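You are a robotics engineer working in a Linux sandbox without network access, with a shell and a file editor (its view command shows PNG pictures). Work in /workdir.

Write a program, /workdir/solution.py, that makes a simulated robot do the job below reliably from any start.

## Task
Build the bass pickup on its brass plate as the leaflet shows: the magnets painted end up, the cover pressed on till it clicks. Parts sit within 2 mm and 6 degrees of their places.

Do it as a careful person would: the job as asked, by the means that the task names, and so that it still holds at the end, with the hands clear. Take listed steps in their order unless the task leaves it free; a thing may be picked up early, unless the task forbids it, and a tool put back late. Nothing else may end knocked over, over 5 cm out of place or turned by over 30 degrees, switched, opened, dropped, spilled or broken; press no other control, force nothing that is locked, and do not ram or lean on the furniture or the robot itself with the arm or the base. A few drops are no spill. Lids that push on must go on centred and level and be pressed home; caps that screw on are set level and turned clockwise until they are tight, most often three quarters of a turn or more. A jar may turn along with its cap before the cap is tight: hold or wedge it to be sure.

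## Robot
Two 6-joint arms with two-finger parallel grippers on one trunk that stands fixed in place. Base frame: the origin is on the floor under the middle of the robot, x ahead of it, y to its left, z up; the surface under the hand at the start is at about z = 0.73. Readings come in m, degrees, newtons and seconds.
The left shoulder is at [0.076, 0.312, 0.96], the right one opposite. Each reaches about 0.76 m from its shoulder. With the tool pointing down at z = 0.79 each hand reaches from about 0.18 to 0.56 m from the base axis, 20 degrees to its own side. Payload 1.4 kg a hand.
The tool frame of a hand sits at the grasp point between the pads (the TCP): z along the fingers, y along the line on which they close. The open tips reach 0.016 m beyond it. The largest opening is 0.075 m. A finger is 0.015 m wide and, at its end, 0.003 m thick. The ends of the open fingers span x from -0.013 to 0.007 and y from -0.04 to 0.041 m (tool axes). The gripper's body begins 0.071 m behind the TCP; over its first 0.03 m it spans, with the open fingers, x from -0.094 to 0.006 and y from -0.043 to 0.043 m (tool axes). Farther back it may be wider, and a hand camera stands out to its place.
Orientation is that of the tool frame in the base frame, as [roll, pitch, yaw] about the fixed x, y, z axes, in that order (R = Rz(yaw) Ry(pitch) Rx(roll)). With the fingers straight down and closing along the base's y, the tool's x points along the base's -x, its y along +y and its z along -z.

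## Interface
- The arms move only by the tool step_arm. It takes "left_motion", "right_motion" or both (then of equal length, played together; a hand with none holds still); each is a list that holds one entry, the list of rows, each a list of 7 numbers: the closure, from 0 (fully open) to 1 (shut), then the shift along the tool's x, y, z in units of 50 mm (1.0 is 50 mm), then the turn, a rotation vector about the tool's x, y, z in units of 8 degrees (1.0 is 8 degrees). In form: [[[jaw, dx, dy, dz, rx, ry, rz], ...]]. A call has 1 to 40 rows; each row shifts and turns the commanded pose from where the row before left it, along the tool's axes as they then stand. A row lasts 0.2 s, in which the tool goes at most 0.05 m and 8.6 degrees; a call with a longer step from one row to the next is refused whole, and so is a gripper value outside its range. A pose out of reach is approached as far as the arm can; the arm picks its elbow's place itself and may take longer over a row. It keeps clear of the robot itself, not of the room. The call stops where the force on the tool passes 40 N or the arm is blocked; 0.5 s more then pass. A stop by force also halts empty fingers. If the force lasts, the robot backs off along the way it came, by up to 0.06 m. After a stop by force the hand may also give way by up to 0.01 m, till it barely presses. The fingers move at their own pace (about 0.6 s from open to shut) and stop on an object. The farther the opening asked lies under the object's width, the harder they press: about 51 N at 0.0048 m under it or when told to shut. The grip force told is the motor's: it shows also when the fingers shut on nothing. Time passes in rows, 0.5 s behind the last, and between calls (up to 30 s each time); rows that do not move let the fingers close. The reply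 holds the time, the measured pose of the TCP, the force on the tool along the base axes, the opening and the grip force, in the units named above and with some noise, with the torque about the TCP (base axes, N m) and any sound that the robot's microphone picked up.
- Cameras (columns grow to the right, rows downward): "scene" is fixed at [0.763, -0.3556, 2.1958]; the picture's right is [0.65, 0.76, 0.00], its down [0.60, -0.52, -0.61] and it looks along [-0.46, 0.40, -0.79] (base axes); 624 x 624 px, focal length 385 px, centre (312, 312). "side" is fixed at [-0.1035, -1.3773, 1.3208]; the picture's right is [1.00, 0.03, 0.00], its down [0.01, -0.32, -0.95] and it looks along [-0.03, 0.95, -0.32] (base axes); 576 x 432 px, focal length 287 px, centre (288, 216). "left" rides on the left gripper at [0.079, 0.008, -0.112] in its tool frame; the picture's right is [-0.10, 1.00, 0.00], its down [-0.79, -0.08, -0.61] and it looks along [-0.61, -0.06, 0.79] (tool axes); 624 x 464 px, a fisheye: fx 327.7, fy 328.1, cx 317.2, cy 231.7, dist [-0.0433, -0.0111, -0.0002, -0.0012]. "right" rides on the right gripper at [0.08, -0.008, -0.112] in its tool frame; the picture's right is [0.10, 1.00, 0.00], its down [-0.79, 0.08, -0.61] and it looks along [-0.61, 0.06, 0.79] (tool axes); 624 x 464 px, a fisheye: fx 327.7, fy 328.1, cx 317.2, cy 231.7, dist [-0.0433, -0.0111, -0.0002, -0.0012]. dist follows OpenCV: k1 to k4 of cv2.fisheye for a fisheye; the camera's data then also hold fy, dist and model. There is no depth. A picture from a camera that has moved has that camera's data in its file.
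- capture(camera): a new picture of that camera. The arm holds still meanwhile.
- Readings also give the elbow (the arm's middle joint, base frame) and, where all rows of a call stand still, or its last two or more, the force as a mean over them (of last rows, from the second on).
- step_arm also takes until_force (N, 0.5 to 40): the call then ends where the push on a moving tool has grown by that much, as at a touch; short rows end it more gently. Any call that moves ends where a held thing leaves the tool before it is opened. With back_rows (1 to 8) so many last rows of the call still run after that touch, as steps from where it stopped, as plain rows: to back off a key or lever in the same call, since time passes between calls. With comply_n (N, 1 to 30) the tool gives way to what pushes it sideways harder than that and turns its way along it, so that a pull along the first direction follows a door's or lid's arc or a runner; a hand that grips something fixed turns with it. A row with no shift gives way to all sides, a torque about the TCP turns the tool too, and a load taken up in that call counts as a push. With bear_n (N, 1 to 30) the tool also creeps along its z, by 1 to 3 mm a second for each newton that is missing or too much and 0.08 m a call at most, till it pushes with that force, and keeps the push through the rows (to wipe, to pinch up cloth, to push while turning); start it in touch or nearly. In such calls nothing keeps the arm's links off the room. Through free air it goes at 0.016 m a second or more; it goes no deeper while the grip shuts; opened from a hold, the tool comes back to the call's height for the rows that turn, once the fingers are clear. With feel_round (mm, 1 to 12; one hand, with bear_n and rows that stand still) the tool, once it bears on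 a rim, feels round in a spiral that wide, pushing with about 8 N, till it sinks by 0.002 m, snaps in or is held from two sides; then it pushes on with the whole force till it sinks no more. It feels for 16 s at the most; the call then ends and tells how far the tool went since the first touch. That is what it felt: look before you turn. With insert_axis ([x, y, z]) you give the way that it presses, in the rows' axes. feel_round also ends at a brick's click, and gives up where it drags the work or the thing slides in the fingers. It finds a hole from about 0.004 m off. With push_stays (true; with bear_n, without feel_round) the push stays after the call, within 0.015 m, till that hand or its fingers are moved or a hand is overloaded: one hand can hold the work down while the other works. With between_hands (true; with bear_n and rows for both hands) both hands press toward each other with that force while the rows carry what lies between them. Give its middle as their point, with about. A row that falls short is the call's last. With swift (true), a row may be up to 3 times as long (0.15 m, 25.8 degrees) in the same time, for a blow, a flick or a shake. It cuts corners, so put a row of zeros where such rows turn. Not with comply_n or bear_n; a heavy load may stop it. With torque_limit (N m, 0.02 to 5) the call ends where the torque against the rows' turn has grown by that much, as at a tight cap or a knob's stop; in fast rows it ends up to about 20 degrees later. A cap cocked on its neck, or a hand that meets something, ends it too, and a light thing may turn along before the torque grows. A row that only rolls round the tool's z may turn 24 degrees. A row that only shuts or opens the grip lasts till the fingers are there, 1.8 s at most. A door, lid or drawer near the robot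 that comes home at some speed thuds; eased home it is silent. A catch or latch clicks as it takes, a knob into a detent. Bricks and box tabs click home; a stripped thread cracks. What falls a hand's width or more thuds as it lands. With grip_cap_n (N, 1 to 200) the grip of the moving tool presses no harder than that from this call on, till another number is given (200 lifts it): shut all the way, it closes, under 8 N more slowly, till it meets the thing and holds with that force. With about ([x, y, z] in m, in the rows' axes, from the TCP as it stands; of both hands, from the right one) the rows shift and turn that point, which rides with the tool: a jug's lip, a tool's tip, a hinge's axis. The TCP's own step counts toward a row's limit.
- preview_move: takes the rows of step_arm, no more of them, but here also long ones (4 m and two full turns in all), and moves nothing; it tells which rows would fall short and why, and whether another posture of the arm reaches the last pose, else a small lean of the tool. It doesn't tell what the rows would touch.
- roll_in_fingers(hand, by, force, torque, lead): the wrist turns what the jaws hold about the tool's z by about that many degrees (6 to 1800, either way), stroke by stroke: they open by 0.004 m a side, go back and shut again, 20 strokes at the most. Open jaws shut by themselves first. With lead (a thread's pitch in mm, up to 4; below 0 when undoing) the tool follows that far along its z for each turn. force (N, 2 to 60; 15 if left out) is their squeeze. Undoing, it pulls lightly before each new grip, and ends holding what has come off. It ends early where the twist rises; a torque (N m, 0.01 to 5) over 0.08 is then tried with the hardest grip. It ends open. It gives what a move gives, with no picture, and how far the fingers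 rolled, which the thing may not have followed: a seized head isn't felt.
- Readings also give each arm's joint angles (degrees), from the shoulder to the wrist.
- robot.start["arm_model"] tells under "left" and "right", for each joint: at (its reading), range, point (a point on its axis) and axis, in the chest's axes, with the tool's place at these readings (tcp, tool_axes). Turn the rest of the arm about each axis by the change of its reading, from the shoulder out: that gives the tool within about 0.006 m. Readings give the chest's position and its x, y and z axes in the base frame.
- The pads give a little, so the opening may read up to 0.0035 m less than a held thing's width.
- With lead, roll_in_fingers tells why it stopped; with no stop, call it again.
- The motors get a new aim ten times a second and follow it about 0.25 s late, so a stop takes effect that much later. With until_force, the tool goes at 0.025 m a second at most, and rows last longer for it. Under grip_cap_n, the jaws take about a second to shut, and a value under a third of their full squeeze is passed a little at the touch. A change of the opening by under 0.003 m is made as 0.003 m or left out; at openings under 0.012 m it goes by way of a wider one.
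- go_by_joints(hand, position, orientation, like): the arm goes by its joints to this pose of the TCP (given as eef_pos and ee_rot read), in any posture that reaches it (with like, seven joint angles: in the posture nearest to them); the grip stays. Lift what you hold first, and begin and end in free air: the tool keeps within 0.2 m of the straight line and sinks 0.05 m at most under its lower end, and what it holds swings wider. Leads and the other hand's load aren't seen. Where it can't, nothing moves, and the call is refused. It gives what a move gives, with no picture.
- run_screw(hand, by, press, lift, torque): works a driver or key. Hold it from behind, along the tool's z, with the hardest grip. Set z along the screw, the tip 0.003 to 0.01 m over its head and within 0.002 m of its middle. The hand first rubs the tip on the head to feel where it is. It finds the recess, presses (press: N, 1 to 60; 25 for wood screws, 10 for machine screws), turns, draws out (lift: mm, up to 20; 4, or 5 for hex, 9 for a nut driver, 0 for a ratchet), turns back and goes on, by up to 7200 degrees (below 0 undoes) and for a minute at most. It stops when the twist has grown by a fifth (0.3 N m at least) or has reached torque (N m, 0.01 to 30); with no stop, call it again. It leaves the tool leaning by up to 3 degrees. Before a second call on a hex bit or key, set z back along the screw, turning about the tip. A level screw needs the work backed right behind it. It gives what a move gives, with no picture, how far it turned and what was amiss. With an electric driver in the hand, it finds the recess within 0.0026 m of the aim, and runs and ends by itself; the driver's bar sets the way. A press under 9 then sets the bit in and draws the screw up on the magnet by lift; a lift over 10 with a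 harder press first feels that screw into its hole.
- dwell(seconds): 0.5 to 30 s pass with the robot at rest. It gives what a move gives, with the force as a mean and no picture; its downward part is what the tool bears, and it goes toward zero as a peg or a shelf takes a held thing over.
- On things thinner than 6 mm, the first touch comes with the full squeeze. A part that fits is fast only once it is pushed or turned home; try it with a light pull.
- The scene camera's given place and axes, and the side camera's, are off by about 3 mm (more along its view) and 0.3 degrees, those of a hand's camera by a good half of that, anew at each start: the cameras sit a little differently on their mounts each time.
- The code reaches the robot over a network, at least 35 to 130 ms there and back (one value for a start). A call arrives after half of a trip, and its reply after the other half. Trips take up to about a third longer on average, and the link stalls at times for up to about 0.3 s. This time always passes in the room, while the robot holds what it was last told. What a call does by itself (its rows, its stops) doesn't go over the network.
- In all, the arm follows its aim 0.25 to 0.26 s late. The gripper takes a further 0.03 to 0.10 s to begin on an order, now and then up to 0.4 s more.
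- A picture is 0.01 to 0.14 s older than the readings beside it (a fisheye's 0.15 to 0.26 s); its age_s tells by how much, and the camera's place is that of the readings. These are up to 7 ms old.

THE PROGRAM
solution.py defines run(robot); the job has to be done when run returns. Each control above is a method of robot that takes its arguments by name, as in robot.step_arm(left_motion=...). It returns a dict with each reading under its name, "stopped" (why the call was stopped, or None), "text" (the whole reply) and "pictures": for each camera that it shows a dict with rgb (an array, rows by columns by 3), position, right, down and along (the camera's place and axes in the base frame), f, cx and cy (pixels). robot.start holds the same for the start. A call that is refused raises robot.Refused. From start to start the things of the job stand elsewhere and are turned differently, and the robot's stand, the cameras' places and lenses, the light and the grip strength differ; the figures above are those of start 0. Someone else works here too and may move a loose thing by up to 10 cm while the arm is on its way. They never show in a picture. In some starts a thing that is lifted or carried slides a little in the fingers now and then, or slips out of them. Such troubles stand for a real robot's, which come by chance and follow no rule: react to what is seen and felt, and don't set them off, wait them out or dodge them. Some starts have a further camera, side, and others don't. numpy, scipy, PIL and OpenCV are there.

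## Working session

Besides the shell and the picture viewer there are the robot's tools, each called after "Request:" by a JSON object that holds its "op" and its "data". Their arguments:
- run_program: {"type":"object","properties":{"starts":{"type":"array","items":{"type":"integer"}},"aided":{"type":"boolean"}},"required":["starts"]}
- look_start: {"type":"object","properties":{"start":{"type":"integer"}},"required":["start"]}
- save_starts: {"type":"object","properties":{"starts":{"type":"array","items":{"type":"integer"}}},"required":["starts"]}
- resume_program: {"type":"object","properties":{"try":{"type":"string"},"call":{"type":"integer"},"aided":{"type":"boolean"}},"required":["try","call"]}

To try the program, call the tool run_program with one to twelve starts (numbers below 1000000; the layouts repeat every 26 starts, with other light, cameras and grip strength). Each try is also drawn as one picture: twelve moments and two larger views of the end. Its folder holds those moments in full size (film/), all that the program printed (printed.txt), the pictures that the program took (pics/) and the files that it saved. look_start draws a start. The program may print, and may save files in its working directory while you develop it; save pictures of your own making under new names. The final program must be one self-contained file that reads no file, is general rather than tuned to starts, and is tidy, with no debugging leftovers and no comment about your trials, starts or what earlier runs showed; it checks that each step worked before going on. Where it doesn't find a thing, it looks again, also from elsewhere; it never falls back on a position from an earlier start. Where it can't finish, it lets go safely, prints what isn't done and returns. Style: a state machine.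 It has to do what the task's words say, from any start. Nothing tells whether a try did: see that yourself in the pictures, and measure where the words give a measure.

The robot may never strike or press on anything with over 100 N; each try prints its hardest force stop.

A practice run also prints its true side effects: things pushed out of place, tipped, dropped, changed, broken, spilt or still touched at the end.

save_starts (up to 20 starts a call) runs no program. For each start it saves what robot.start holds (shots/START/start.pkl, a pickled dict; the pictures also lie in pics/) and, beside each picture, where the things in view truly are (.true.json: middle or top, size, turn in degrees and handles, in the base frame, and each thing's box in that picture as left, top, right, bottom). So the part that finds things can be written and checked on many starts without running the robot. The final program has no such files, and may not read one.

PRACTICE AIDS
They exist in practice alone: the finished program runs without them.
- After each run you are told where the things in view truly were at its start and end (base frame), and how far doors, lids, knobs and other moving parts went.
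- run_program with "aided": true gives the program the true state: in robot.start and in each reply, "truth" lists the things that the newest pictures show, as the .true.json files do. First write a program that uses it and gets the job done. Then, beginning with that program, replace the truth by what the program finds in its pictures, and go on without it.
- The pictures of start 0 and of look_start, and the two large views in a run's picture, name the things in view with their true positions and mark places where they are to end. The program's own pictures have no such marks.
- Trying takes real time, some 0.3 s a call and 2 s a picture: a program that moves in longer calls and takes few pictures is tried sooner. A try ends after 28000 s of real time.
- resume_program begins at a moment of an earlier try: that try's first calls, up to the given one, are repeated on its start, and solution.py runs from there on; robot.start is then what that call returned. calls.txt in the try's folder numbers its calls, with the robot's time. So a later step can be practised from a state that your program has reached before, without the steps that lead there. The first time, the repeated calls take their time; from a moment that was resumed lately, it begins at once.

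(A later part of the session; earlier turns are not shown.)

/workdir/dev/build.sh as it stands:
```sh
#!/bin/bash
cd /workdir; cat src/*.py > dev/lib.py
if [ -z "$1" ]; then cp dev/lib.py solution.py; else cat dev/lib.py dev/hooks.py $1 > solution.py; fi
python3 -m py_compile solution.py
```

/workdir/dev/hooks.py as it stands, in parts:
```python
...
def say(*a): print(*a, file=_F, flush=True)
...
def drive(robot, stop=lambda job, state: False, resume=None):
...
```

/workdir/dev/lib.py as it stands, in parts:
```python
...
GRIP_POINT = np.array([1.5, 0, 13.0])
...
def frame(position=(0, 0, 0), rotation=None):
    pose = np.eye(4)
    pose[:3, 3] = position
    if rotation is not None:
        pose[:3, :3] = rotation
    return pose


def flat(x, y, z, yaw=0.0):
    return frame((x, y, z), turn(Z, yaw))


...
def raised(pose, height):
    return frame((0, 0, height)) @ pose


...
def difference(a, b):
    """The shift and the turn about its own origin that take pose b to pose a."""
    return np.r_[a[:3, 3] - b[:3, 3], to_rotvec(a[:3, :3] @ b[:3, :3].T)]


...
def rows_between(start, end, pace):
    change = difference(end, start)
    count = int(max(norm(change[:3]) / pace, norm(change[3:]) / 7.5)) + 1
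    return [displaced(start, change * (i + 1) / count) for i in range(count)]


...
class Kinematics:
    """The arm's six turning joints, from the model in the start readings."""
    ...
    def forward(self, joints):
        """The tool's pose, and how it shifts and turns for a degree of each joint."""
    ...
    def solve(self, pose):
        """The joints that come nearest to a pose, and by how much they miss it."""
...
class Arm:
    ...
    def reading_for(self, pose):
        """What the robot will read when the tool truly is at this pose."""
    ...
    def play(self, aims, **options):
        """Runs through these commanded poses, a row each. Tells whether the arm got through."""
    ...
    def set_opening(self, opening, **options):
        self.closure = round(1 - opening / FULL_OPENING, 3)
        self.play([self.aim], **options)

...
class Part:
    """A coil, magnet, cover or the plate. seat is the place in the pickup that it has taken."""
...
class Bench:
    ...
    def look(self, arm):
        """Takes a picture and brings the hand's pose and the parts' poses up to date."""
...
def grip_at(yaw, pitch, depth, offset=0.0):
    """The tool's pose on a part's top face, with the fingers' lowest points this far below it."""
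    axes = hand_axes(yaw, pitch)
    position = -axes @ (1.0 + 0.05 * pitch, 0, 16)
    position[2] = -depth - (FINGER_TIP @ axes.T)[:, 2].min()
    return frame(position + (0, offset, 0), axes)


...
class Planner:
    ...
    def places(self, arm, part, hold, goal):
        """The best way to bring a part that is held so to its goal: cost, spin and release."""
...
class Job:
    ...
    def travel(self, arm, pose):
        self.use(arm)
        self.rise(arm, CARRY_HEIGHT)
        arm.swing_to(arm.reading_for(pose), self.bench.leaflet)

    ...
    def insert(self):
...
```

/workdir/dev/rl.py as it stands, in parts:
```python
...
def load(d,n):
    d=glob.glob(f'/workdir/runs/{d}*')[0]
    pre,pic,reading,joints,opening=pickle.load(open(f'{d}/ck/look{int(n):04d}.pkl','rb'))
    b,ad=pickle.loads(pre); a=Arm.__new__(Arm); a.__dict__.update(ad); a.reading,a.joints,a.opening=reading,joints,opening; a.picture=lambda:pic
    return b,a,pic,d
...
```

```bash
cd /workdir && grep -A14 "STATE 158\|STATE 161" runs/010_start11/log.txt | cut -c1-170 | head -24; for d in 009_start9 010_start11; do ls -l --time-style=+%T runs/$d/ov | awk '{print $6,$7}' | tr '\n' ' ' | sed 's/.jpg//g'; ls -l --time-style=+%T runs/$d | awk '{print $6,$7}' | tr '\n' ' '; echo; done;  ls -ld --time-style=+%T runs/007* | awk '{print $6}' | tr '\n' ' '; uptime
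```

```text
STATE 161 t162 insert 
  settle 6 False [-2.83  1.13 -4.81  0.8   0.56  0.01] aim-read [ -9.1   6.7 -20.7] F [ 4.2 -1.1  3.9]
 look 170 l ok corr [-0.23 -1.    0.74 -0.14 -0.02 -0.19] op 20.9 board:233/233,233/233 coil:112/126,65/65 plate:28/32 load coil(-8.2 -2.2 30.5 y-0.1 t0.7) [ 1.1  -0.02 1
  settle 0 False [-2.61  2.17 -7.23  0.24  0.63 -0.  ] aim-read [ -8.3   7.5 -20.3] F [ 0.3 -0.2  4.1]
 look 172 l ok corr [ 0.01  0.01  0.01 -0.01  0.    0.  ] op 20.9 board:233/233,233/233 coil:113/126,64/65 load coil(-8.2 -2.2 30.5 y-0.0 t0.7) [ 1.13 -0.   14.18] 
  settle 0 False [-2.58  2.21 -7.82  0.06  0.71 -0.04] aim-read [ -8.3   7.5 -20.3] F [ 0.  -0.2  3.6]
  settle 0 False [-2.58  2.21 -9.22  0.06  0.71 -0.04] aim-read [ -8.3   7.5 -20.3] F [ 0.  -0.2  3.6]
  settle 0 False [-2.58  2.21 -9.52  0.06  0.71 -0.04] aim-read [ -8.3   7.5 -20.3] F [ 0.  -0.2  3.6]
 look 174 l ok corr [-0.01 -0.02 -0.03 -0.   -0.01  0.  ] op 20.9 board:233/233,233/233 coil:115/125,65/65 load coil(-8.2 -2.3 30.5 y-0.0 t0.7) [ 1.12 -0.02 14.18] 
 look 178 l ok corr [-0.51 -0.38 -0.94  0.12  0.12  0.02] op 24.8 board:216/220,216/220 coil:92/98,..9..,9/134 plate:30/59  ['GONE coil(-11.0 -0.0 16.6 y-0.1 t0.0)']
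STATE 178 t175 choose 
  parts plate(0.3 -0.0 2.6 y-0.1 t0.0) cover(-68.2 -197.1 15.9 y15.0 t0.1) coil(11.2 0.3 16.8 y0.0 t0.4)* leaflet 179.9 magnets 8
STATE 178 t175 survey 
 look 184 r ok corr [ 1.75  1.02 -3.69  0.13  0.37 -0.06] op 75.0 board:171/184,171/186 cover:165/172  
 look 188 r ok corr [-1.49 -1.33 -0.83 -0.13 -0.69 -0.06] op 75.0 board:254/256,253/254 cover:174/204 coil:152/152 plate:38/61  
  07:18:07 0018 07:18:13 0022 07:18:34 0041 07:18:47 0048 07:18:58 0052 07:19:08 0055 07:19:18 0059 07:19:33 0067 07:20:46 0093 07:20:56 0097 07:21:20 0103 07:21:27 0107 07:21:39 0117 07:22:06 0134 07:22:18 0138 07:22:42 0142 07:22:53 0148 07:23:13 0159 07:23:50 0181 07:23:58 0185 07:24:15 0190 07:24:22 0194 07:24:44 0206 07:25:09 0223 07:25:19 0227 07:25:37 0231 07:25:45 0236 07:26:14 0252 07:27:34 0286 07:27:46 0290   00:00:00 calls.txt 07:27:46 ck 07:27:58 film 00:00:00 film.png 07:27:46 log.txt 07:27:46 ov 07:27:46 pics 07:17:23 printed.txt 07:17:23 solution.py 
  07:30:33 0018 07:30:38 0022 07:30:55 0037 07:31:16 0054 07:31:26 0058 07:31:36 0061 07:31:59 0071 07:32:43 0087 07:33:55 0117 07:34:04 0121 07:34:23 0127 07:34:28 0130 07:34:48 0148 07:35:00 0154 07:35:10 0158 07:35:20 0161 07:35:43 0170 07:35:48 0172 07:35:53 0174 07:36:03 0178 07:36:20 0184 07:36:30 0188 07:36:48 0193 07:36:58 0197 07:37:06 0201 07:37:15 0205 07:37:31 0210 07:37:47 0215 07:38:02 0220 07:38:16 0225 07:38:24 0229   00:00:00 calls.txt 07:38:24 ck 07:38:37 film 00:00:00 film.png 07:38:24 log.txt 07:38:25 moves.pkl 07:38:24 ov 07:38:24 pics 07:29:46 printed.txt 07:29:45 solution.py 
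06:56:47 06:57:09 06:57:38 06:56:48 06:57:11 06:56:44 06:56:56 06:57:41 06:57:11 06:56:45 06:56:27 06:57:39  07:38:48 up  1:30,  0 users,  load average: 0.15, 0.09, 0.12
```

```bash
cd /workdir && cat > dev/mv.py <<'E'
import sys,pickle,glob; sys.path.insert(0,'/workdir/dev')
from lib import *
np.set_printoptions(precision=2,suppress=True,linewidth=220)
def moves(d):
    d=glob.glob(f'/workdir/runs/{d}*')[0]; f=open(d+'/moves.pkl','rb'); out=[]
    while 1:
        try: out.append(pickle.load(f))
        except Exception: break
    s=int(d.split('start')[-1]); st=pickle.load(open(f'/workdir/shots/{s%26}/start.pkl','rb'))
    return out,{x:Kinematics(st,x) for x in ('left','right')}
if __name__=='__main__':
    M,K=moves(sys.argv[1]); a,b=map(int,sys.argv[2:4])
    for m in M:
        if a<=m[2]<=b and m[0]=='move':
            _,side,n,t,aim,rd,j,F,op=m; qa,e=K[side].solve(aim); qr,_=K[side].solve(rd)
            print(n,'%.1f'%t,'q',qr,'aim-q',qa-qr,'d',(aim-rd)[:3,3].round(1),'F',F,'%.1f'%e if e>.1 else '')
    print(K[side].low,K[side].high)
E
python3 dev/mv.py 010 160 171; python3 dev/mv.py 010 71 100
```

```text
160 162.2 q [ 22.26  61.05  60.64  45.38  70.49 110.13] aim-q [ 0.16  0.51 -0.81  0.27 -0.4  -0.05] d [ 0.1 -2.8 -0.1] F [-1.  -0.2 -0.7] 
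162 163.5 q [ 23.16  63.24  60.45  42.79  69.46 110.82] aim-q [ 0.03  0.12  0.54 -0.6  -0.28 -0.01] d [-1.4 -0.4 -2.8] F [ 2.   0.1 -0.1] 
163 164.3 q [ 23.1   62.96  61.14  41.97  69.38 110.84] aim-q [ 0.01  0.37  0.71 -0.53 -0.13 -0.02] d [-2.9  0.8 -6.3] F [ 1.2 -0.6  2.7] 
164 165.0 q [ 23.06  62.85  61.58  41.44  69.13 110.91] aim-q [ 0.    0.6   0.73 -0.27  0.25 -0.08] d [-4.   2.3 -9.5] F [ 2.9 -0.3  3.1] 
165 165.8 q [ 23.03  62.6   62.25  40.73  69.11 110.9 ] aim-q [ 0.01  1.06  0.23  0.49  0.54 -0.11] d [ -5.2   3.5 -12.5] F [ 1.6 -0.3  3.2] 
166 166.5 q [ 23.03  62.54  62.56  40.38  69.03 110.86] aim-q [ 0.01  1.47 -0.28  1.29  0.9  -0.09] d [ -6.1   4.9 -15.2] F [-0.2 -0.5  2.7] 
167 167.3 q [ 23.09  63.02  61.53  41.38  69.09 110.73] aim-q [-0.05  1.39  0.33  0.96  1.17  0.04] d [ -7.    6.7 -17.6] F [-2.1  1.6  3. ] 
168 168.1 q [ 22.88  62.9   61.72  41.18  69.03 110.78] aim-q [0.12 1.64 0.32 1.25 1.53 0.08] d [ -9.1   6.7 -20.7] F [ 4.2 -1.1  3.9] 
169 169.2 q [ 22.97  62.97  61.65  41.27  68.99 110.74] aim-q [0.02 1.56 0.39 1.15 1.56 0.12] d [ -8.3   7.5 -20.3] F [ 0.3 -0.2  4.1] 
171 170.4 q [ 22.97  62.97  61.65  41.27  68.99 110.74] aim-q [0.02 1.56 0.39 1.15 1.56 0.12] d [ -8.3   7.5 -20.3] F [ 0.  -0.2  3.6] 
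[-148.  -88.    2.  -88.    2. -118.] [173. 118. 175.  88. 178. 118.]
72 78.4 q [ 22.21  75.06  39.94  55.22  70.63 111.89] aim-q [ 0.06 -0.37 -0.41 -0.13 -0.2   0.01] d [2.7 2.3 6.3] F [-0.9 -0.5 -0.9] 
73 79.1 q [ 22.25  75.03  39.78  55.19  70.61 111.91] aim-q [ 0.   -0.33 -0.1  -0.37 -0.25 -0.03] d [2.4 1.7 4.5] F [-1.8  0.6 -0.3] 
74 79.9 q [ 22.25  75.05  39.71  55.15  70.64 111.93] aim-q [-0.03 -0.31  0.19 -0.57 -0.35 -0.09] d [1.7 1.4 3.1] F [ 1.  -0.3 -0.8] 
75 80.7 q [ 22.09  74.92  40.56  54.51  70.61 111.95] aim-q [ 0.09 -0.17 -0.34 -0.18 -0.4  -0.14] d [1.5 2.8 4.3] F [ 5.9  1.8 -0.8] 
76 81.4 q [ 22.37  74.88  40.73  54.45  70.7  112.09] aim-q [-0.13 -0.03 -0.73  0.03 -0.56 -0.33] d [2.8 1.4 5.1] F [-0.6 -0.5 -1.4] 
77 82.2 q [ 22.19  75.33  38.7   55.58  70.19 111.55] aim-q [-0.06 -0.35  0.95 -0.89 -0.17  0.07] d [ 0.3 -0.1 -0.5] F [-7.8 -2.7  1.1] 
78 82.9 q [ 22.21  75.22  40.19  54.54  70.4  111.61] aim-q [-0.08 -0.38  0.35 -0.34 -0.19  0.19] d [1.2 0.1 2.5] F [ 1.9 -0.4  1. ] 
79 83.7 q [ 22.21  75.18  40.28  54.48  70.4  111.62] aim-q [-0.1  -0.43  0.25 -0.13 -0.13  0.33] d [ 1.3 -0.2  3.2] F [ 2.   0.1 -0.7] 
80 84.4 q [ 22.23  75.23  40.09  54.93  70.63 112.08] aim-q [-0.13 -0.53  0.37 -0.4  -0.3   0.01] d [1.7 0.1 4. ] F [ 1.1 -0.6 -1.4] 
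81 85.2 q [ 22.19  75.07  40.49  54.56  70.57 112.09] aim-q [-0.11 -0.45  0.02 -0.12 -0.32 -0.13] d [1.8 0.4 4.9] F [ 2.8  1.  -1.3] 
82 86.0 q [ 22.18  75.23  40.2   54.79  70.53 112.05] aim-q [-0.1  -0.59  0.12 -0.22 -0.33 -0.23] d [2.1 0.7 5.9] F [-0.1  0.4 -1.7] 
83 86.7 q [ 22.16  75.11  40.34  54.77  70.53 112.03] aim-q [-0.08 -0.55 -0.05 -0.2  -0.35 -0.32] d [2.4 1.1 6.4] F [ 1.   1.1 -0.5] 
84 87.5 q [ 22.1   74.86  40.66  54.47  70.6  111.68] aim-q [-0.01 -0.32 -0.47  0.12 -0.44 -0.08] d [2.  1.9 6.2] F [-0.3  0.2 -1.3] 
85 88.3 q [ 22.27  74.87  40.02  54.97  70.54 111.7 ] aim-q [-0.13 -0.2  -0.11 -0.21 -0.44  0.01] d [1.9 0.6 3.4] F [ 2.2  1.  -0.4] 
86 89.4 q [ 22.24  74.74  40.28  54.78  70.57 111.87] aim-q [-0.09 -0.07 -0.37 -0.02 -0.46 -0.16] d [1.6 1.  3.4] F [ 0.1  0.5 -1. ] 
88 90.3 q [ 22.18  74.8   40.72  54.41  70.63 111.87] aim-q [-0.1  -0.08 -0.47  0.03 -0.56 -0.07] d [1.9 1.2 4.2] F [-2.6 -0.1 -0.1] 
89 91.0 q [ 22.16  74.86  40.6   54.47  70.52 111.76] aim-q [-0.12 -0.1  -0.31 -0.11 -0.52  0.13] d [2.1 1.  3.6] F [ 0.8 -0.5 -0.6] 
90 91.8 q [ 22.16  74.86  40.6   54.47  70.52 111.76] aim-q [-0.14 -0.11 -0.2  -0.23 -0.53  0.28] d [2.3 0.8 3.2] F [-0.1 -0.1 -1.3] 
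91 92.6 q [ 22.04  74.73  40.51  54.48  70.4  112.19] aim-q [-0.04  0.01  0.   -0.36 -0.42 -0.  ] d [0.9 1.1 0.9] F [-3.7 -1.  -1.1] 
92 93.3 q [ 22.14  74.63  41.36  54.    70.41 112.28] aim-q [-0.09  0.19 -0.69  0.01 -0.37 -0.21] d [2.2 1.  2.4] F [ 0.6  1.1 -0.7] 
93 94.1 q [ 22.13  74.56  41.51  53.92  70.41 112.27] aim-q [-0.08  0.37 -1.15  0.23 -0.31 -0.35] d [2.7 1.2 2.7] F [-0.9 -0.7 -0.6] 
94 94.9 q [ 22.08  75.02  39.98  54.69  70.39 111.77] aim-q [-0.03  0.09 -0.06 -0.32 -0.24 -0.01] d [1.  0.7 0.1] F [-1.4 -0.2 -0.7] 
95 95.6 q [ 22.19  75.25  39.95  54.58  70.36 111.76] aim-q [-0.12 -0.25  0.48 -0.48 -0.14  0.15] d [ 1.  -0.6  0.6] F [ 6.3  2.  -2.1] 
96 96.4 q [ 22.25  75.24  40.58  54.28  70.68 111.96] aim-q [-0.22 -0.49  0.37 -0.38 -0.37  0.1 ] d [ 2.1 -0.6  3.8] F [-5.7 -1.4 -0.2] 
97 97.2 q [ 22.03  75.15  40.84  54.02  70.6  111.88] aim-q [-0.07 -0.63  0.23 -0.13 -0.39  0.21] d [1.5 0.9 5.7] F [-0.6  0.2 -0.4] 
98 97.9 q [ 22.11  74.9   40.82  54.26  70.62 111.97] aim-q [-0.09 -0.55  0.21 -0.22 -0.47  0.19] d [1.6 0.9 5.2] F [ 2.5  1.2 -0.5] 
99 98.7 q [ 22.11  74.86  40.95  54.18  70.62 111.96] aim-q [-0.08 -0.55  0.08 -0.14 -0.54  0.22] d [1.8 1.2 5.9] F [ 1.2  0.6 -1.4] 
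100 99.4 q [ 22.05  74.76  41.25  53.98  70.29 111.92] aim-q [-0.01 -0.45 -0.33  0.13 -0.28  0.29] d [2.3 1.5 6.5] F [ 0.   0.2 -0.7] 
[-148.  -88.    2.  -88.    2. -118.] [173. 118. 175.  88. 178. 118.]
```

```bash
cd /workdir && cat > dev/r2.py <<'E'
def run(robot):
    job = drive(robot, lambda job, state: state.__name__ != 'find_kit')
    b, P = job.bench, job.planner; rng = np.random.default_rng(1); out = []
    part = Part('red', frame((24, 115, 19.5)))
    for pitch in (-24, 28):
        hold = grip_at(90, pitch, 9)
        opts = [(P.places(a, part, hold, frame((0, 0, 45))), i) for i, a in enumerate(job.arms)]
        (cost, spin, _), i = min([o for o in opts if o[0][0] < np.inf], key=lambda o: o[0][0]); arm = job.arms[i]
        goal = flat(0, 0, 42, spin) @ hold
        job.travel(arm, raised(goal, 20)); arm.set_opening(10); b.look(arm)
        T = arm.reading_for(goal); K = arm.kinematics; q0 = K.solve(T)[0]; J = K.forward(q0)[1]
        def pose(dq): return T @ inv(K.forward(q0)[0]) @ K.forward(q0 + dq)[0]
        up = np.linalg.solve(J, [0, 0, 1, 0, 0, 0]); side = np.array([0.45, 0, 0, 0, 1.3, 1.0]) * np.where(up < 0, -1, 1)
        say('posture', arm.side, pitch, q0, 'up', up)
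        profiles = dict(gentle=[(12, 1), (12, 1), (8, .6), (5, .3), (3, .1), (1.5, 0), (.5, 0), (0, 0)],
                        quick=[(12, 1), (12, 1), (6, .5), (0, 0)],
                        dither=[(10, 1), (-5, -.8), (5, .6), (-3, -.45), (2, .3), (-1, -.15), (0, 0)])
        for name, prof in profiles.items():
            for k in range(4):
                aims = rows_between(arm.aim, pose(up * 12 + rng.normal(size=6) * (.4, .3, .5, .5, 1, 1)), 20) + [pose(up * h + side * s) for h, s in prof]
                arm.play(aims); r0 = arm.reading
                v = b.look(arm); r1 = arm.reading; true = arm.world @ arm.pose
                arm.play([pose(-up * h) for h in (2, 4, 6)]); r2 = raised(arm.reading, 6)
                g = frame(GRIP_POINT)
                say('R', name, difference(r0 @ g, T @ g)[:3], 'creep', difference(r1 @ g, r0 @ g)[:3], 'true', difference(arm.pose @ g, goal @ g)[:3], 'down', difference(r2 @ g, r1 @ g)[:3], 'q', K.solve(r1)[0] - q0)
E
dev/build.sh dev/r2.py
```

```text
(no output)
```

Request:
{"op": "run_program", "data": {"starts": [1,6,13], "aided": true}}

```text
start 1: the program ran to its end; ended at 152 s after 120 calls; force stops 0; side effects: none; picture: runs/011_start1/film.png
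truly, at the start (base frame, m): wound coil middle [0.604, -0.11, 0.744], turned -164.0 degrees; wound coil middle [0.483, -0.239, 0.737], turned 26.0 degrees; blue pole magnet middle [0.524, 0.147, 0.748], turned -90.0 degrees; red pole magnet middle [0.524, 0.179, 0.749], turned -90.0 degrees; red pole magnet middle [0.476, 0.115, 0.749], turned -90.0 degrees; blue pole magnet middle [0.476, 0.179, 0.748], turned -90.0 degrees; blue pole magnet middle [0.524, 0.115, 0.748], turned -90.0 degrees; red pole magnet middle [0.524, 0.083, 0.749], turned -90.0 degrees; red pole magnet middle [0.476, 0.147, 0.749], turned -90.0 degrees; blue pole magnet middle [0.476, 0.083, 0.748], turned -90.0 degrees; black pickup cover middle [0.488, -0.121, 0.747], turned -64.0 degrees; pickup kit board middle [0.5, 0.0, 0.738], turned -90.0 degrees; brass pickup plate middle [0.5, 0.0, 0.743], turned -90.0 degrees; yellow band t-shirt middle [0.605, 0.464, 0.765], its own corners (two of the hem, then the upper outer ends) [[0.6, 0.383, 0.732], [0.582, 0.459, 0.731], [0.703, 0.48, 0.731], [0.532, 0.403, 0.733]], the middle of its top edge [0.658, 0.556, 0.732], 17% lying open
truly, at the end (base frame, m): wound coil middle [0.604, -0.11, 0.744], turned -164.0 degrees; wound coil middle [0.483, -0.239, 0.737], turned 26.0 degrees; blue pole magnet middle [0.524, 0.147, 0.748], turned -90.0 degrees; red pole magnet middle [0.524, 0.179, 0.749], turned -90.0 degrees; red pole magnet middle [0.476, 0.115, 0.749], turned -90.0 degrees; blue pole magnet middle [0.476, 0.179, 0.748], turned -90.0 degrees; blue pole magnet middle [0.524, 0.115, 0.748], turned -90.0 degrees; red pole magnet middle [0.524, 0.083, 0.749], turned -90.0 degrees; red pole magnet middle [0.476, 0.147, 0.749],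 turned -90.0 degrees; blue pole magnet middle [0.476, 0.083, 0.748], turned -90.0 degrees; black pickup cover middle [0.488, -0.121, 0.747], turned -64.0 degrees; brass pickup plate middle [0.5, 0.0, 0.743], turned -90.0 degrees; pickup kit board middle [0.5, 0.0, 0.738], turned -90.0 degrees; pickup leaflet middle [0.799, 0.041, 0.863], turned -86.0 degrees; red scrap dish middle [0.505, -0.048, 0.39], turned -90.0 degrees; orange cloth middle [0.669, -0.414, 0.749], its own corners [[0.575, -0.448, 0.731], [0.646, -0.493, 0.731], [0.696, -0.379, 0.753], [0.62, -0.387, 0.731]], 22% lying open

start 6: the program ran to its end; ended at 143 s after 117 calls; force stops 0; side effects: none; picture: runs/011_start6/film.png
truly, at the start (base frame, m): wound coil middle [0.627, 0.047, 0.746], turned 138.0 degrees; wound coil middle [0.56, -0.085, 0.746], turned -95.0 degrees; blue pole magnet middle [0.574, 0.197, 0.748], turned -90.0 degrees; red pole magnet middle [0.574, 0.229, 0.749], turned -90.0 degrees; red pole magnet middle [0.526, 0.165, 0.749], turned -90.0 degrees; blue pole magnet middle [0.526, 0.229, 0.748], turned -90.0 degrees; blue pole magnet middle [0.574, 0.165, 0.748], turned -90.0 degrees; red pole magnet middle [0.574, 0.133, 0.749], turned -90.0 degrees; red pole magnet middle [0.526, 0.197, 0.749], turned -90.0 degrees; blue pole magnet middle [0.526, 0.133, 0.748], turned -90.0 degrees; black pickup cover middle [0.445, -0.169, 0.743], turned -75.0 degrees; brass pickup plate middle [0.55, 0.05, 0.743], turned -90.0 degrees; pickup kit board middle [0.55, 0.05, 0.738], turned -90.0 degrees
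truly, at the end (base frame, m): wound coil middle [0.627, 0.047, 0.746], turned 138.0 degrees; wound coil middle [0.56, -0.085, 0.746], turned -95.0 degrees; blue pole magnet middle [0.574, 0.197, 0.748], turned -90.0 degrees; red pole magnet middle [0.574, 0.229, 0.749], turned -90.0 degrees; red pole magnet middle [0.526, 0.165, 0.749], turned -90.0 degrees; blue pole magnet middle [0.526, 0.229, 0.748], turned -90.0 degrees; blue pole magnet middle [0.574, 0.165, 0.748], turned -90.0 degrees; red pole magnet middle [0.574, 0.133, 0.749], turned -90.0 degrees; red pole magnet middle [0.526, 0.197, 0.749], turned -90.0 degrees; blue pole magnet middle [0.526, 0.133, 0.748], turned -90.0 degrees; black pickup cover middle [0.445, -0.169, 0.743], turned -75.0 degrees; brass pickup plate middle [0.55, 0.05, 0.743], turned -90.0 degrees; pickup kit board middle [0.55, 0.05, 0.738], turned -90.0 degrees; pickup leaflet middle [0.839, 0.055, 0.863], turned -92.0 degrees; order board middle [0.545, -0.41, 0.539], turned -90.0 degrees

start 13: the program ran to its end; ended at 155 s after 118 calls; force stops 0; side effects: none; picture: runs/011_start13/film.png
truly, at the start (base frame, m): wound coil middle [0.583, -0.145, 0.746], turned -98.0 degrees; wound coil middle [0.426, -0.234, 0.746], turned 104.0 degrees; blue pole magnet middle [0.524, 0.047, 0.748], turned -90.0 degrees; red pole magnet middle [0.524, 0.079, 0.749], turned -90.0 degrees; red pole magnet middle [0.476, 0.015, 0.749], turned -90.0 degrees; blue pole magnet middle [0.476, 0.079, 0.748], turned -90.0 degrees; blue pole magnet middle [0.524, 0.015, 0.748], turned -90.0 degrees; red pole magnet middle [0.524, -0.017, 0.749], turned -90.0 degrees; red pole magnet middle [0.476, 0.047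, 0.749], turned -90.0 degrees; blue pole magnet middle [0.476, -0.017, 0.748], turned -90.0 degrees; black pickup cover middle [0.449, -0.334, 0.743], turned 168.0 degrees; brass pickup plate middle [0.5, -0.1, 0.743], turned -90.0 degrees; pickup kit board middle [0.5, -0.1, 0.738], turned -90.0 degrees; yellow band t-shirt middle [0.605, 0.364, 0.765], its own corners (two of the hem, then the upper outer ends) [[0.6, 0.283, 0.732], [0.582, 0.359, 0.731], [0.703, 0.38, 0.731], [0.532, 0.303, 0.733]], the middle of its top edge [0.658, 0.456, 0.732], 17% lying open
truly, at the end (base frame, m): wound coil middle [0.583, -0.145, 0.746], turned -98.0 degrees; wound coil middle [0.426, -0.234, 0.746], turned 104.0 degrees; blue pole magnet middle [0.524, 0.047, 0.748], turned -90.0 degrees; red pole magnet middle [0.524, 0.079, 0.749], turned -90.0 degrees; red pole magnet middle [0.476, 0.015, 0.749], turned -90.0 degrees; blue pole magnet middle [0.476, 0.079, 0.748], turned -90.0 degrees; blue pole magnet middle [0.524, 0.015, 0.748], turned -90.0 degrees; red pole magnet middle [0.524, -0.017, 0.749], turned -90.0 degrees; red pole magnet middle [0.476, 0.047, 0.749], turned -90.0 degrees; blue pole magnet middle [0.476, -0.017, 0.748], turned -90.0 degrees; black pickup cover middle [0.449, -0.334, 0.743], turned 168.0 degrees; brass pickup plate middle [0.5, -0.1, 0.743], turned -90.0 degrees; pickup kit board middle [0.5, -0.1, 0.738], turned -90.0 degrees; pickup leaflet middle [0.796, -0.133, 0.863], turned -94.0 degrees; yellow band t-shirt middle [0.605, 0.364, 0.765], its own corners (two of the hem, then the upper outer ends) [[0.6, 0.283, 0.732], [0.582, 0.359, 0.731], [0.703, 0.38, 0.731], [0.532, 0.303, 0.733]], the middle of its top edge [0.658, 0.456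, 0.732], 17% lying open; red scrap dish middle [0.505, -0.148, 0.39], turned -90.0 degrees
```

```bash
cd /workdir; for s in 1 6 13; do grep -E "^R |^posture|Error|LOST" runs/011_start$s/log.txt | python3 -c "
import sys,re
for l in sys.stdin: print(re.sub(r'(-?\d+\.\d*)',lambda m:'%.1f'%float(m[1]),re.sub(' +',' ',l.split(' q ')[0]) ).rstrip(), '| q', re.sub(' +',' ',l.split(' q ')[-1]).strip() if ' q ' in l else '')"; done
```

```text
posture right -24 [ 45.3 62.0 62.2 50.9 112.4 -104.0] up [-0.0 -0.1 -0.0 0.1 -0.0 -0.0 ] | q 
R gentle [0.1 0.9 3.1] creep [ 0.0 0.0 -0.1] true [ 0.2 0.6 -2.5] down [-0.1 -0.2 0.5] | q [-0.09 -0.28 -0.4 0.61 -0.49 -0.17]
R gentle [0.1 0.2 3.3] creep [0.0 0.0 0.0] true [ 0.7 0.7 -3.2] down [ 0.4 0.7 -0.4] | q [-0.11 -0.39 -0.18 0.53 -0.38 -0.27]
R gentle [-0.3 1.1 3.1] creep [0.0 0.0 0.0] true [ 0.6 0.9 -2.5] down [0.5 0.4 0.4] | q [-0.05 -0.68 0.37 -0.06 -0.56 -0.25]
R gentle [-0.2 1.4 2.1] creep [0.0 0.0 0.0] true [-0.5 0.9 -4.0] down [-0.5 -0.3 -0.1] | q [-0.04 0.04 -0.86 0.95 -0.55 0.04]
R quick [0.9 1.4 3.0] creep [0.0 0.0 0.1] true [ 0.9 1.2 -2.7] down [-0.5 0.4 0.2 ] | q [-0.08 0.03 -0.97 0.89 -0.38 -0.06]
R quick [0.6 1.8 4.2 ] creep [-0.4 -0.3 -0.8] true [ 0.8 2.0 -2.4] down [0.1 0.8 0.0 ] | q [ 0.06 -0.29 -0.26 0.32 -0.12 0.09]
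R quick [1.1 2.0 4.2] creep [ 0.0 -0.1 0.1] true [-0.5 2.0 -3.5] down [-1.5 -0.4 -1.8] | q [-0.07 -0.31 -0.58 0.53 -0.46 -0.17]
R quick [1.2 2.5 5.9 ] creep [ 0.2 -0.2 0.2] true [ 1.1 1.7 -2.1] down [-0.7 -0.2 -2.2 ] | q [ 0.02 -0.41 -0.69 0.62 -0.17 -0.04]
R dither [-2.6 -0.1 -1.2] creep [-0.1 -0.2 -0.3 ] true [-1.5 1.4 -2.7] down [1.4 1.5 5.2] | q [ 0.14 -0.04 0.32 0.18 -0.16 0.15]
R dither [-0.3 2.0 2.1 ] creep [0.0 0.0 0.0] true [-0.5 3.2 -0.6] down [-0.1 0.5 3.5 ] | q [ 0.19 -0.02 -0.45 0.36 0.01 0.26]
R dither [-1.3 3.5 2.7] creep [0.0 0.0 0.0] true [-1.8 3.4 -1.4] down [ 0.0 -0.7 1.7] | q [ 0.36 0.03 -0.75 0.7 -0.07 0.45]
R dither [-1.0 1.1 2.0] creep [ 0.0 -0.1 -0.2] true [-2.3 2.0 -2.3] down [-0.9 0.3 1.8 ] | q [ 0.14 -0.32 0.17 0.04 -0.09 0.21]
posture left 28 [35.2 50.0 78.5 22.1 92.0 4.9] up [-0.0 -0.1 -0.1 0.2 0.0 -0.0 ] | q 
R gentle [2.2 0.2 4.2] creep [-0.1 0.1 -0.1 ] true [ 1.1 -0.2 -3.2] down [-0.5 0.2 -1.8] | q [-0.1 -0.36 -0.22 0.2 0.11 -0.1 ]
R gentle [2.6 0.5 3.0] creep [-0.7 0.1 -0.5] true [ 1.6 0.1 -2.4] down [-0.0 0.1 0.9] | q [-0.1 -0.35 0.21 -0.32 0.17 -0.19]
R gentle [1.8 1.4 1.7] creep [0.0 0.0 0.0] true [ 1.8 0.3 -1.6] down [ 0.1 -1.1 2.4] | q [-0.11 -0.15 -0.09 0.08 0.29 -0.27]
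R gentle [1.6 1.0 3.5] creep [0.0 0.0 0.0] true [ 2.4 1.1 -1.6] down [ 0.8 -0.0 0.7] | q [-0.05 -0.31 -0.24 0.39 0.33 -0.38]
R quick [ 2.7 -0.6 5.2] creep [0.0 0.1 0.0 ] true [ 0.7 -0.1 -3.6] down [-2.0 0.7 -3.0] | q [-0.03 -0.32 -0.52 0.38 0.26 -0.04]
R quick [3.1 0.4 4.8] creep [-0.8 -0.9 -0.5] true [ 1.2 0.2 -2.7] down [-0.8 1.0 -1.4] | q [ 0.03 -0.22 -0.52 0.39 0.33 -0.24]
R quick [2.5 1.0 4.3] creep [-0.2 0.1 -0.3] true [ 2.5 0.7 -2.2] down [ 0.3 0.0 -0.5] | q [-0.1 -0.47 0.04 -0.03 0.27 -0.53]
R quick [2.2 0.4 4.3] creep [0.1 0.0 0.2] true [ 2.1 1.1 -2.3] down [-0.2 0.6 -1.2] | q [-0.13 -0.46 -0.09 0.07 0.1 -0.13]
R dither [ 2.1 -0.9 0.8 ] creep [0.0 0.0 0.1] true [ 0.6 -3.5 -2.3] down [-0.6 -1.1 2.8 ] | q [-0.08 0.33 -0.81 0.39 -0.15 -0.32]
R dither [0.8 0.5 2.2 ] creep [-0.1 0.0 -0.2] true [ 1.9 -1.4 -1.6] down [ 1.6 -1.0 2.3] | q [-0.14 -0.14 -0.24 0.38 -0.19 -0.19]
R dither [2.4 0.0 0.5] creep [-0.3 -0.2 -0.2 ] true [ 1.8 -1.7 -2.3] down [ 0.6 -0.3 3.3] | q [-0.1 0.06 -0.06 -0.39 0.01 -0.09]
R dither [ 0.6 0.2 -0.1] creep [0.0 0.0 0.0] true [ 0.3 -1.1 -3.0 ] down [ 0.5 -0.6 2.9] | q [-0.08 0.09 -0.15 0.07 -0.16 -0.32]
posture left -24 [ 15.4 61.8 62.1 46.0 65.9 108.7] up [-0.0 -0.1 -0.0 0.1 0.0 0.0 ] | q 
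R gentle [1.8 1.3 4.3] creep [ 0.0 0.0 -0.1] true [ 2.2 2.6 -3.4] down [-0.4 0.1 -1.8] | q [-0.15 -0.41 -0.2 0.31 0.11 -0. ]
R gentle [0.9 1.8 2.7] creep [0.0 0.0 0.0] true [ 3.4 3.2 -2.0] down [ 1.0 -0.1 1.0 ] | q [-0.18 -0.53 0.41 -0.16 0.11 -0.03]
R gentle [0.9 1.8 2.0] creep [-0.1 0.0 -0.1] true [ 2.2 2.7 -3.0] down [-0.0 -0.9 1.0 ] | q [-0.08 -0.62 0.63 -0.32 0.45 0.23]
R gentle [1.5 1.0 3.8] creep [0.0 0.0 0.0] true [ 2.7 2.9 -2.6] down [ 0.1 0.5 -0.5 ] | q [-0.09 -0.61 0.32 -0.19 0.17 0.03]
R quick [1.4 2.1 3.0] creep [ 0.0 -0.1 0.0 ] true [ 3.2 3.5 -2.3] down [ 0.3 -0.5 0.7 ] | q [-0.24 -0.51 0.35 -0.17 0.02 0.02]
R quick [0.8 1.2 2.2] creep [-0.0 -0.1 0.3] true [ 3.1 2.4 -2.0 ] down [1.0 0.2 1.4] | q [-0.08 -0.45 0.24 -0.02 0.21 0.12]
R quick [1.8 1.8 4.8 ] creep [ 0.0 -0.1 0.1] true [ 2.8 2.9 -2.0] down [-0.4 -0.4 -1.0] | q [-0.13 -0.89 0.57 -0.32 0.32 0.05]
R quick [1.6 1.5 3.7] creep [0.1 0.0 0.2 ] true [ 2.6 3.1 -2.9 ] down [-0.3 -0.3 -0.9] | q [-0.06 -0.73 0.39 -0.12 0.5 0.4 ]
R dither [-0.2 0.3 0.7] creep [ 0.1 -0.1 0.3] true [ 1.6 1.0 -2.5] down [ 0.8 -0.3 2.5 ] | q [-0.04 -0.18 0.14 0.03 -0.07 0.07]
R dither [0.3 0.4 1.9] creep [ 0.1 -0.1 0.0 ] true [ 0.7 -0.8 -2.8] down [-0.4 -1.3 1.3 ] | q [-0.09 -0.21 0.05 0.01 -0.15 -0.27]
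R dither [ 0.4 -0.1 1.1] creep [-0.1 0.0 0.0 ] true [ 1.5 1.9 -2.6] down [0.2 0.4 2.2 ] | q [-0.01 -0.15 0.08 -0.06 -0.04 -0.03]
R dither [-0.5 0.6 0.2] creep [0.0 0.0 0.0] true [ 1.4 0.6 -2.5] down [ 1.3 -0.1 3.3] | q [-0.09 -0.28 0.58 -0.38 -0.16 -0.03]
posture left 28 [27.0 52.2 74.2 22.3 87.5 -0.9] up [ 0.0 -0.1 -0.1 0.2 -0.0 0.0 ] | q 
R gentle [-0.4 -0.9 2.9] creep [0.0 0.0 0.1] true [-0.3 -2.6 -1.2] down [0.6 0.2 1.3] | q [ 0.04 -0.49 0.3 -0.09 -0.18 0.11]
R gentle [-0.4 -0.7 3.6] creep [0.0 0.0 0.0] true [-1.1 -2.8 -1.1] down [0.0 0.2 0.6] | q [-0.02 -0.5 0.14 0.18 -0.25 0.15]
R gentle [-0.2 -0.8 4.2] creep [0.0 0.0 0.0] true [-1.3 -2.5 -2.5 ] down [-0.4 0.3 -1.1] | q [-0.03 -0.65 0.36 -0.08 -0.31 0.06]
R gentle [-0.3 -0.9 4.3] creep [0.0 0.1 0.1] true [-0.9 -3.3 -1.6] down [-0.1 -0.5 -0.5 ] | q [-0.05 -0.61 0.19 0.14 -0.43 0.03]
R quick [ 0.9 -0.2 5.2] creep [-0.1 -0.1 0.2] true [-0.5 -2.1 -2.2] down [-0.7 0.5 -2.1] | q [-0.12 -0.69 0.17 0.04 -0.31 0.06]
R quick [ 1.1 -0.7 5.1] creep [-0.4 -0.3 -0.5] true [-0.6 -2.2 -1.6] down [-0.5 1.0 -0.6] | q [-0.06 -0.65 0.36 -0.29 -0.33 0.2 ]
R quick [ 0.2 -0.6 3.9] creep [-0.3 -0.2 -0.4 ] true [-1.2 -3.2 -1.6] down [-0.2 0.1 0.3] | q [-0.01 -0.57 0.36 -0.17 -0.26 -0.01]
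R quick [ 0.6 -0.2 3.9] creep [-0.2 -0.1 -0.2] true [-0.4 -2.8 -1.8] down [ 0.0 -0.5 -0.0 ] | q [-0.06 -0.56 0.31 -0.12 -0.18 0.11]
R dither [ 0.4 1.7 -0.3] creep [-0.0 -0.0 -0.1 ] true [ 1.0 0.6 -2.5] down [0.9 0.1 3.8] | q [-0.17 -0.2 0.55 -0.53 0.02 -0.07]
R dither [-0.4 2.0 -1.2] creep [ 0.1 0.2 -0.1 ] true [ 0.9 0.4 -1.4] down [ 1.6 -0.5 5.8] | q [-0.18 -0.31 0.97 -0.84 0.01 -0.08]
R dither [ 0.2 2.6 -0.1 ] creep [-0.1 0.0 0.0 ] true [ 0.0 2.3 -3.5] down [0.1 0.7 2.2] | q [-0.26 -0.31 0.65 -0.42 -0.03 0.03]
R dither [-0.3 3.0 -1.1 ] creep [0.0 0.0 0.1 ] true [ 1.1 1.4 -2.2] down [ 1.3 -1.0 4.4] | q [-0.19 -0.34 0.92 -0.66 0.21 -0.08]
posture right -24 [ 37.9 57.3 71.5 51.5 113.5 -94.3] up [-0.0 -0.1 -0.0 0.1 0.0 -0.0 ] | q 
R gentle [1.2 0.3 4.0 ] creep [0.0 0.0 0.0] true [ 1.1 1.3 -2.3] down [ 0.0 0.7 -0.2 ] | q [ 0.08 -0.21 -0.37 0.46 0.45 0.01]
R gentle [ 0.9 -0.1 2.9 ] creep [0.0 0.0 0.0] true [ 2.1 1.1 -3.0] down [1.0 1.1 0.2 ] | q [ 0.06 -0.1 -0.3 0.39 0.46 0.04]
R gentle [1.6 0.7 3.6] creep [ 0.0 0.0 -0.1] true [ 1.4 2.2 -0.9] down [-0.1 0.7 1.6 ] | q [ 0.03 -0.11 -0.52 0.47 0.25 -0.15]
R gentle [ 1.6 -0.1 2.8] creep [ 0.0 0.7 -0.0 ] true [ 0.9 0.8 -3.0] down [-0.5 -0.1 0.2 ] | q [ 0.01 -0.19 -0.21 0.03 0.23 0.03]
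R quick [1.6 1.2 4.4] creep [0.0 0.0 0.1] true [ 1.7 1.7 -2.0 ] down [-0.1 0.3 -0.4 ] | q [ 0.08 -0.13 -0.75 0.71 0.24 0.07]
R quick [1.2 0.6 3.0] creep [ 0.5 -0.5 0.3 ] true [ 1.8 1.2 -1.3] down [0.4 0.5 1.4] | q [-0.07 -0.23 -0.29 0.26 0.14 -0.19]
R quick [1.1 0.8 4.0] creep [ 0.2 -0.0 0.2] true [ 1.4 1.3 -1.4] down [0.1 0.6 0.5] | q [ 0.05 -0.23 -0.47 0.53 0.24 0.05]
R quick [2.4 2.2 4.5] creep [-0.1 -0.6 -0.4 ] true [ 1.6 1.3 -1.8] down [-0.9 -0.5 -0.1 ] | q [ 0.05 -0.06 -0.78 0.49 0.23 0.07]
R dither [0.3 1.4 0.9] creep [ 0.0 0.0 -0.1] true [ 0.6 3.3 -2.6] down [0.6 0.9 2.9 ] | q [ 0.13 0.25 -0.68 0.52 0.06 0.22]
R dither [0.7 2.5 2.5] creep [ 0.4 -0.6 -0.3] true [ 0.5 2.6 -2.6] down [-0.3 -0.1 1.5] | q [ 0.11 0.17 -0.84 0.59 0.04 0.22]
R dither [1.0 1.9 1.4] creep [ 0.0 0.0 -0.1] true [ 1.9 2.6 -1.4] down [0.9 0.3 3.5 ] | q [ 0.13 0.41 -1.09 0.77 0.06 0.22]
R dither [1.2 1.7 1.4] creep [ 0.1 -0.1 -0.1 ] true [ 1.2 3.2 -2.8 ] down [0.3 0.6 2.0 ] | q [ 0.08 0.45 -1.19 0.88 0.07 0.1 ]
posture right 28 [23.6 42.2 93.8 17.1 86.5 -7.4] up [ 0.0 -0.1 -0.1 0.2 0.0 -0.0 ] | q 
R gentle [2.2 2.4 4.1] creep [0.0 0.0 0.0] true [ 1.6 2.5 -1.6] down [-1.4 0.3 -0.2] | q [ 0.22 -0.12 -0.76 0.56 0.15 -0.18]
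R gentle [2.3 3.5 4.8] creep [ 0.0 -0.1 -0.1] true [ 1.8 2.8 -0.8] down [-0.7 -0.6 0.2] | q [ 0.29 0.05 -1.29 1.13 0.1 0.05]
R gentle [1.2 2.8 3.8] creep [0.0 0.0 0.0] true [ 3.4 1.7 -1.5 ] down [ 1.5 -0.5 0.5] | q [ 0.33 -0.1 -0.77 0.75 0.23 -0.09]
R gentle [2.1 2.9 4.5] creep [0.0 0.0 0.0] true [ 3.0 2.4 -1.9] down [ 0.3 -0.2 -0.8] | q [ 0.32 -0.09 -0.95 0.81 0.26 -0.18]
R quick [2.5 4.0 4.6] creep [-0.1 -0.2 -0.7] true [ 3.2 4.2 -1.2] down [0.5 0.4 0.4] | q [ 0.41 0.1 -1.13 0.8 0.3 -0.1 ]
R quick [2.8 3.6 5.6] creep [0.0 0.0 0.1] true [ 3.1 2.6 -1.3] down [-0.3 -0.6 -1.4] | q [ 0.4 -0.2 -0.99 0.75 0.37 -0.1 ]
R quick [1.6 3.5 3.9] creep [0.1 0.0 0.1] true [ 3.4 3.2 -1.2] down [1.0 0.3 0.3] | q [ 0.47 0.05 -1.17 1.06 0.46 -0.06]
R quick [2.7 4.1 4.4] creep [ 0.0 -0.0 0.1 ] true [ 3.6 3.6 -2.3 ] down [ 0.3 -0.2 -1.2] | q [ 0.45 0.1 -1.29 0.95 0.41 0.11]
R dither [2.0 2.9 2.6] creep [ 0.0 0.0 -0.1] true [ 2.9 2.5 -1.0] down [0.3 0.3 2.0] | q [ 0.3 0.07 -0.67 0.28 0.23 -0.02]
R dither [1.0 3.6 1.1] creep [0.0 0.0 0.0] true [ 3.0 2.6 -1.6 ] down [1.2 0.1 2.9] | q [ 0.39 0.3 -0.85 0.53 0.2 0.22]
R dither [1.7 3.1 1.6] creep [0.0 0.1 0.1] true [ 3.6 2.4 -2.2] down [ 1.4 -0.2 1.9] | q [ 0.39 0.2 -0.72 0.29 0.37 0.23]
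R dither [1.0 2.3 2.2] creep [0.0 0.0 0.0] true [ 2.1 2.4 -1.6] down [0.6 0.7 1.9] | q [ 0.28 -0.06 -0.41 0.25 0.27 0.22]
```

```bash
cd /workdir && cat > dev/t11.py <<'E'
from mv import *
for d in ('010_start11','011_start1','011_start6','011_start13'):
  M,K=moves(d)
  for side in K:
    A=[];B=[]
    for m in M:
        if m[0]=='move' and m[1]==side and m[2]>13:
            _,_,n,t,aim,rd,j,F,op=m; qa,e=K[side].solve(aim); qr,_=K[side].solve(rd)
            if e>.1: continue
            J=K[side].forward(qr)[1].copy(); J[:3]=np.degrees(J[:3])/1000
            A.append(np.linalg.inv(J.T)[:3]*np.radians(qa-qr)); B.append(-F)
    if len(A)<30: continue
    A=np.vstack(A);B=np.concatenate(B); k=np.linalg.lstsq(A,B,rcond=None)[0]
    print(d,side,len(B)//3,k,'res',np.std(B-A@k).round(2),np.std(B).round(2))
    # error change in joint space between consecutive looks at nearby postures
    S=[m for m in M if m[0]=='saw' and m[1]==side]
    E=[]
    for a,b in zip(S,S[1:]):
        if np.abs(a[6]-b[6]).max()<4 and b[8]<.8:
            ea=difference(a[7]@a[4],a[5]); eb=difference(b[7]@b[4],b[5]); J=K[side].forward(b[6])[1]
            E.append(np.r_[eb-ea,np.linalg.solve(J,eb-ea)])
    if len(E)>4: print('   change rms',np.sqrt(np.mean(np.square(E),0)),len(E))
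E
cd dev && python3 t11.py
```

```text
010_start11 left 71 [  8.81  21.23  11.57 -26.68 -38.76   0.55] res 1.17 1.43
   change rms [0.53 0.86 0.48 0.11 0.04 0.1  0.15 0.06 0.18 0.16 0.12 0.14] 5
010_start11 right 114 [ 6.52  8.55 -2.61 -4.36  7.28 -3.33] res 1.76 1.79
011_start1 right 78 [-10.16  24.4   -6.25   8.72  59.52  -4.83] res 0.8 0.85
   change rms [0.34 0.41 0.15 0.04 0.04 0.06 0.06 0.05 0.1  0.08 0.05 0.04] 23
011_start6 left 78 [ -4.38   8.17   5.7  -23.52 -20.01 -24.01] res 1.08 1.13
   change rms [0.29 0.75 0.15 0.04 0.05 0.09 0.09 0.06 0.13 0.12 0.05 0.05] 24
011_start13 right 78 [-10.16  24.4   -6.25   8.72  59.52  -4.83] res 0.8 0.85
   change rms [0.34 0.41 0.15 0.04 0.04 0.06 0.06 0.05 0.1  0.08 0.05 0.04] 23
```

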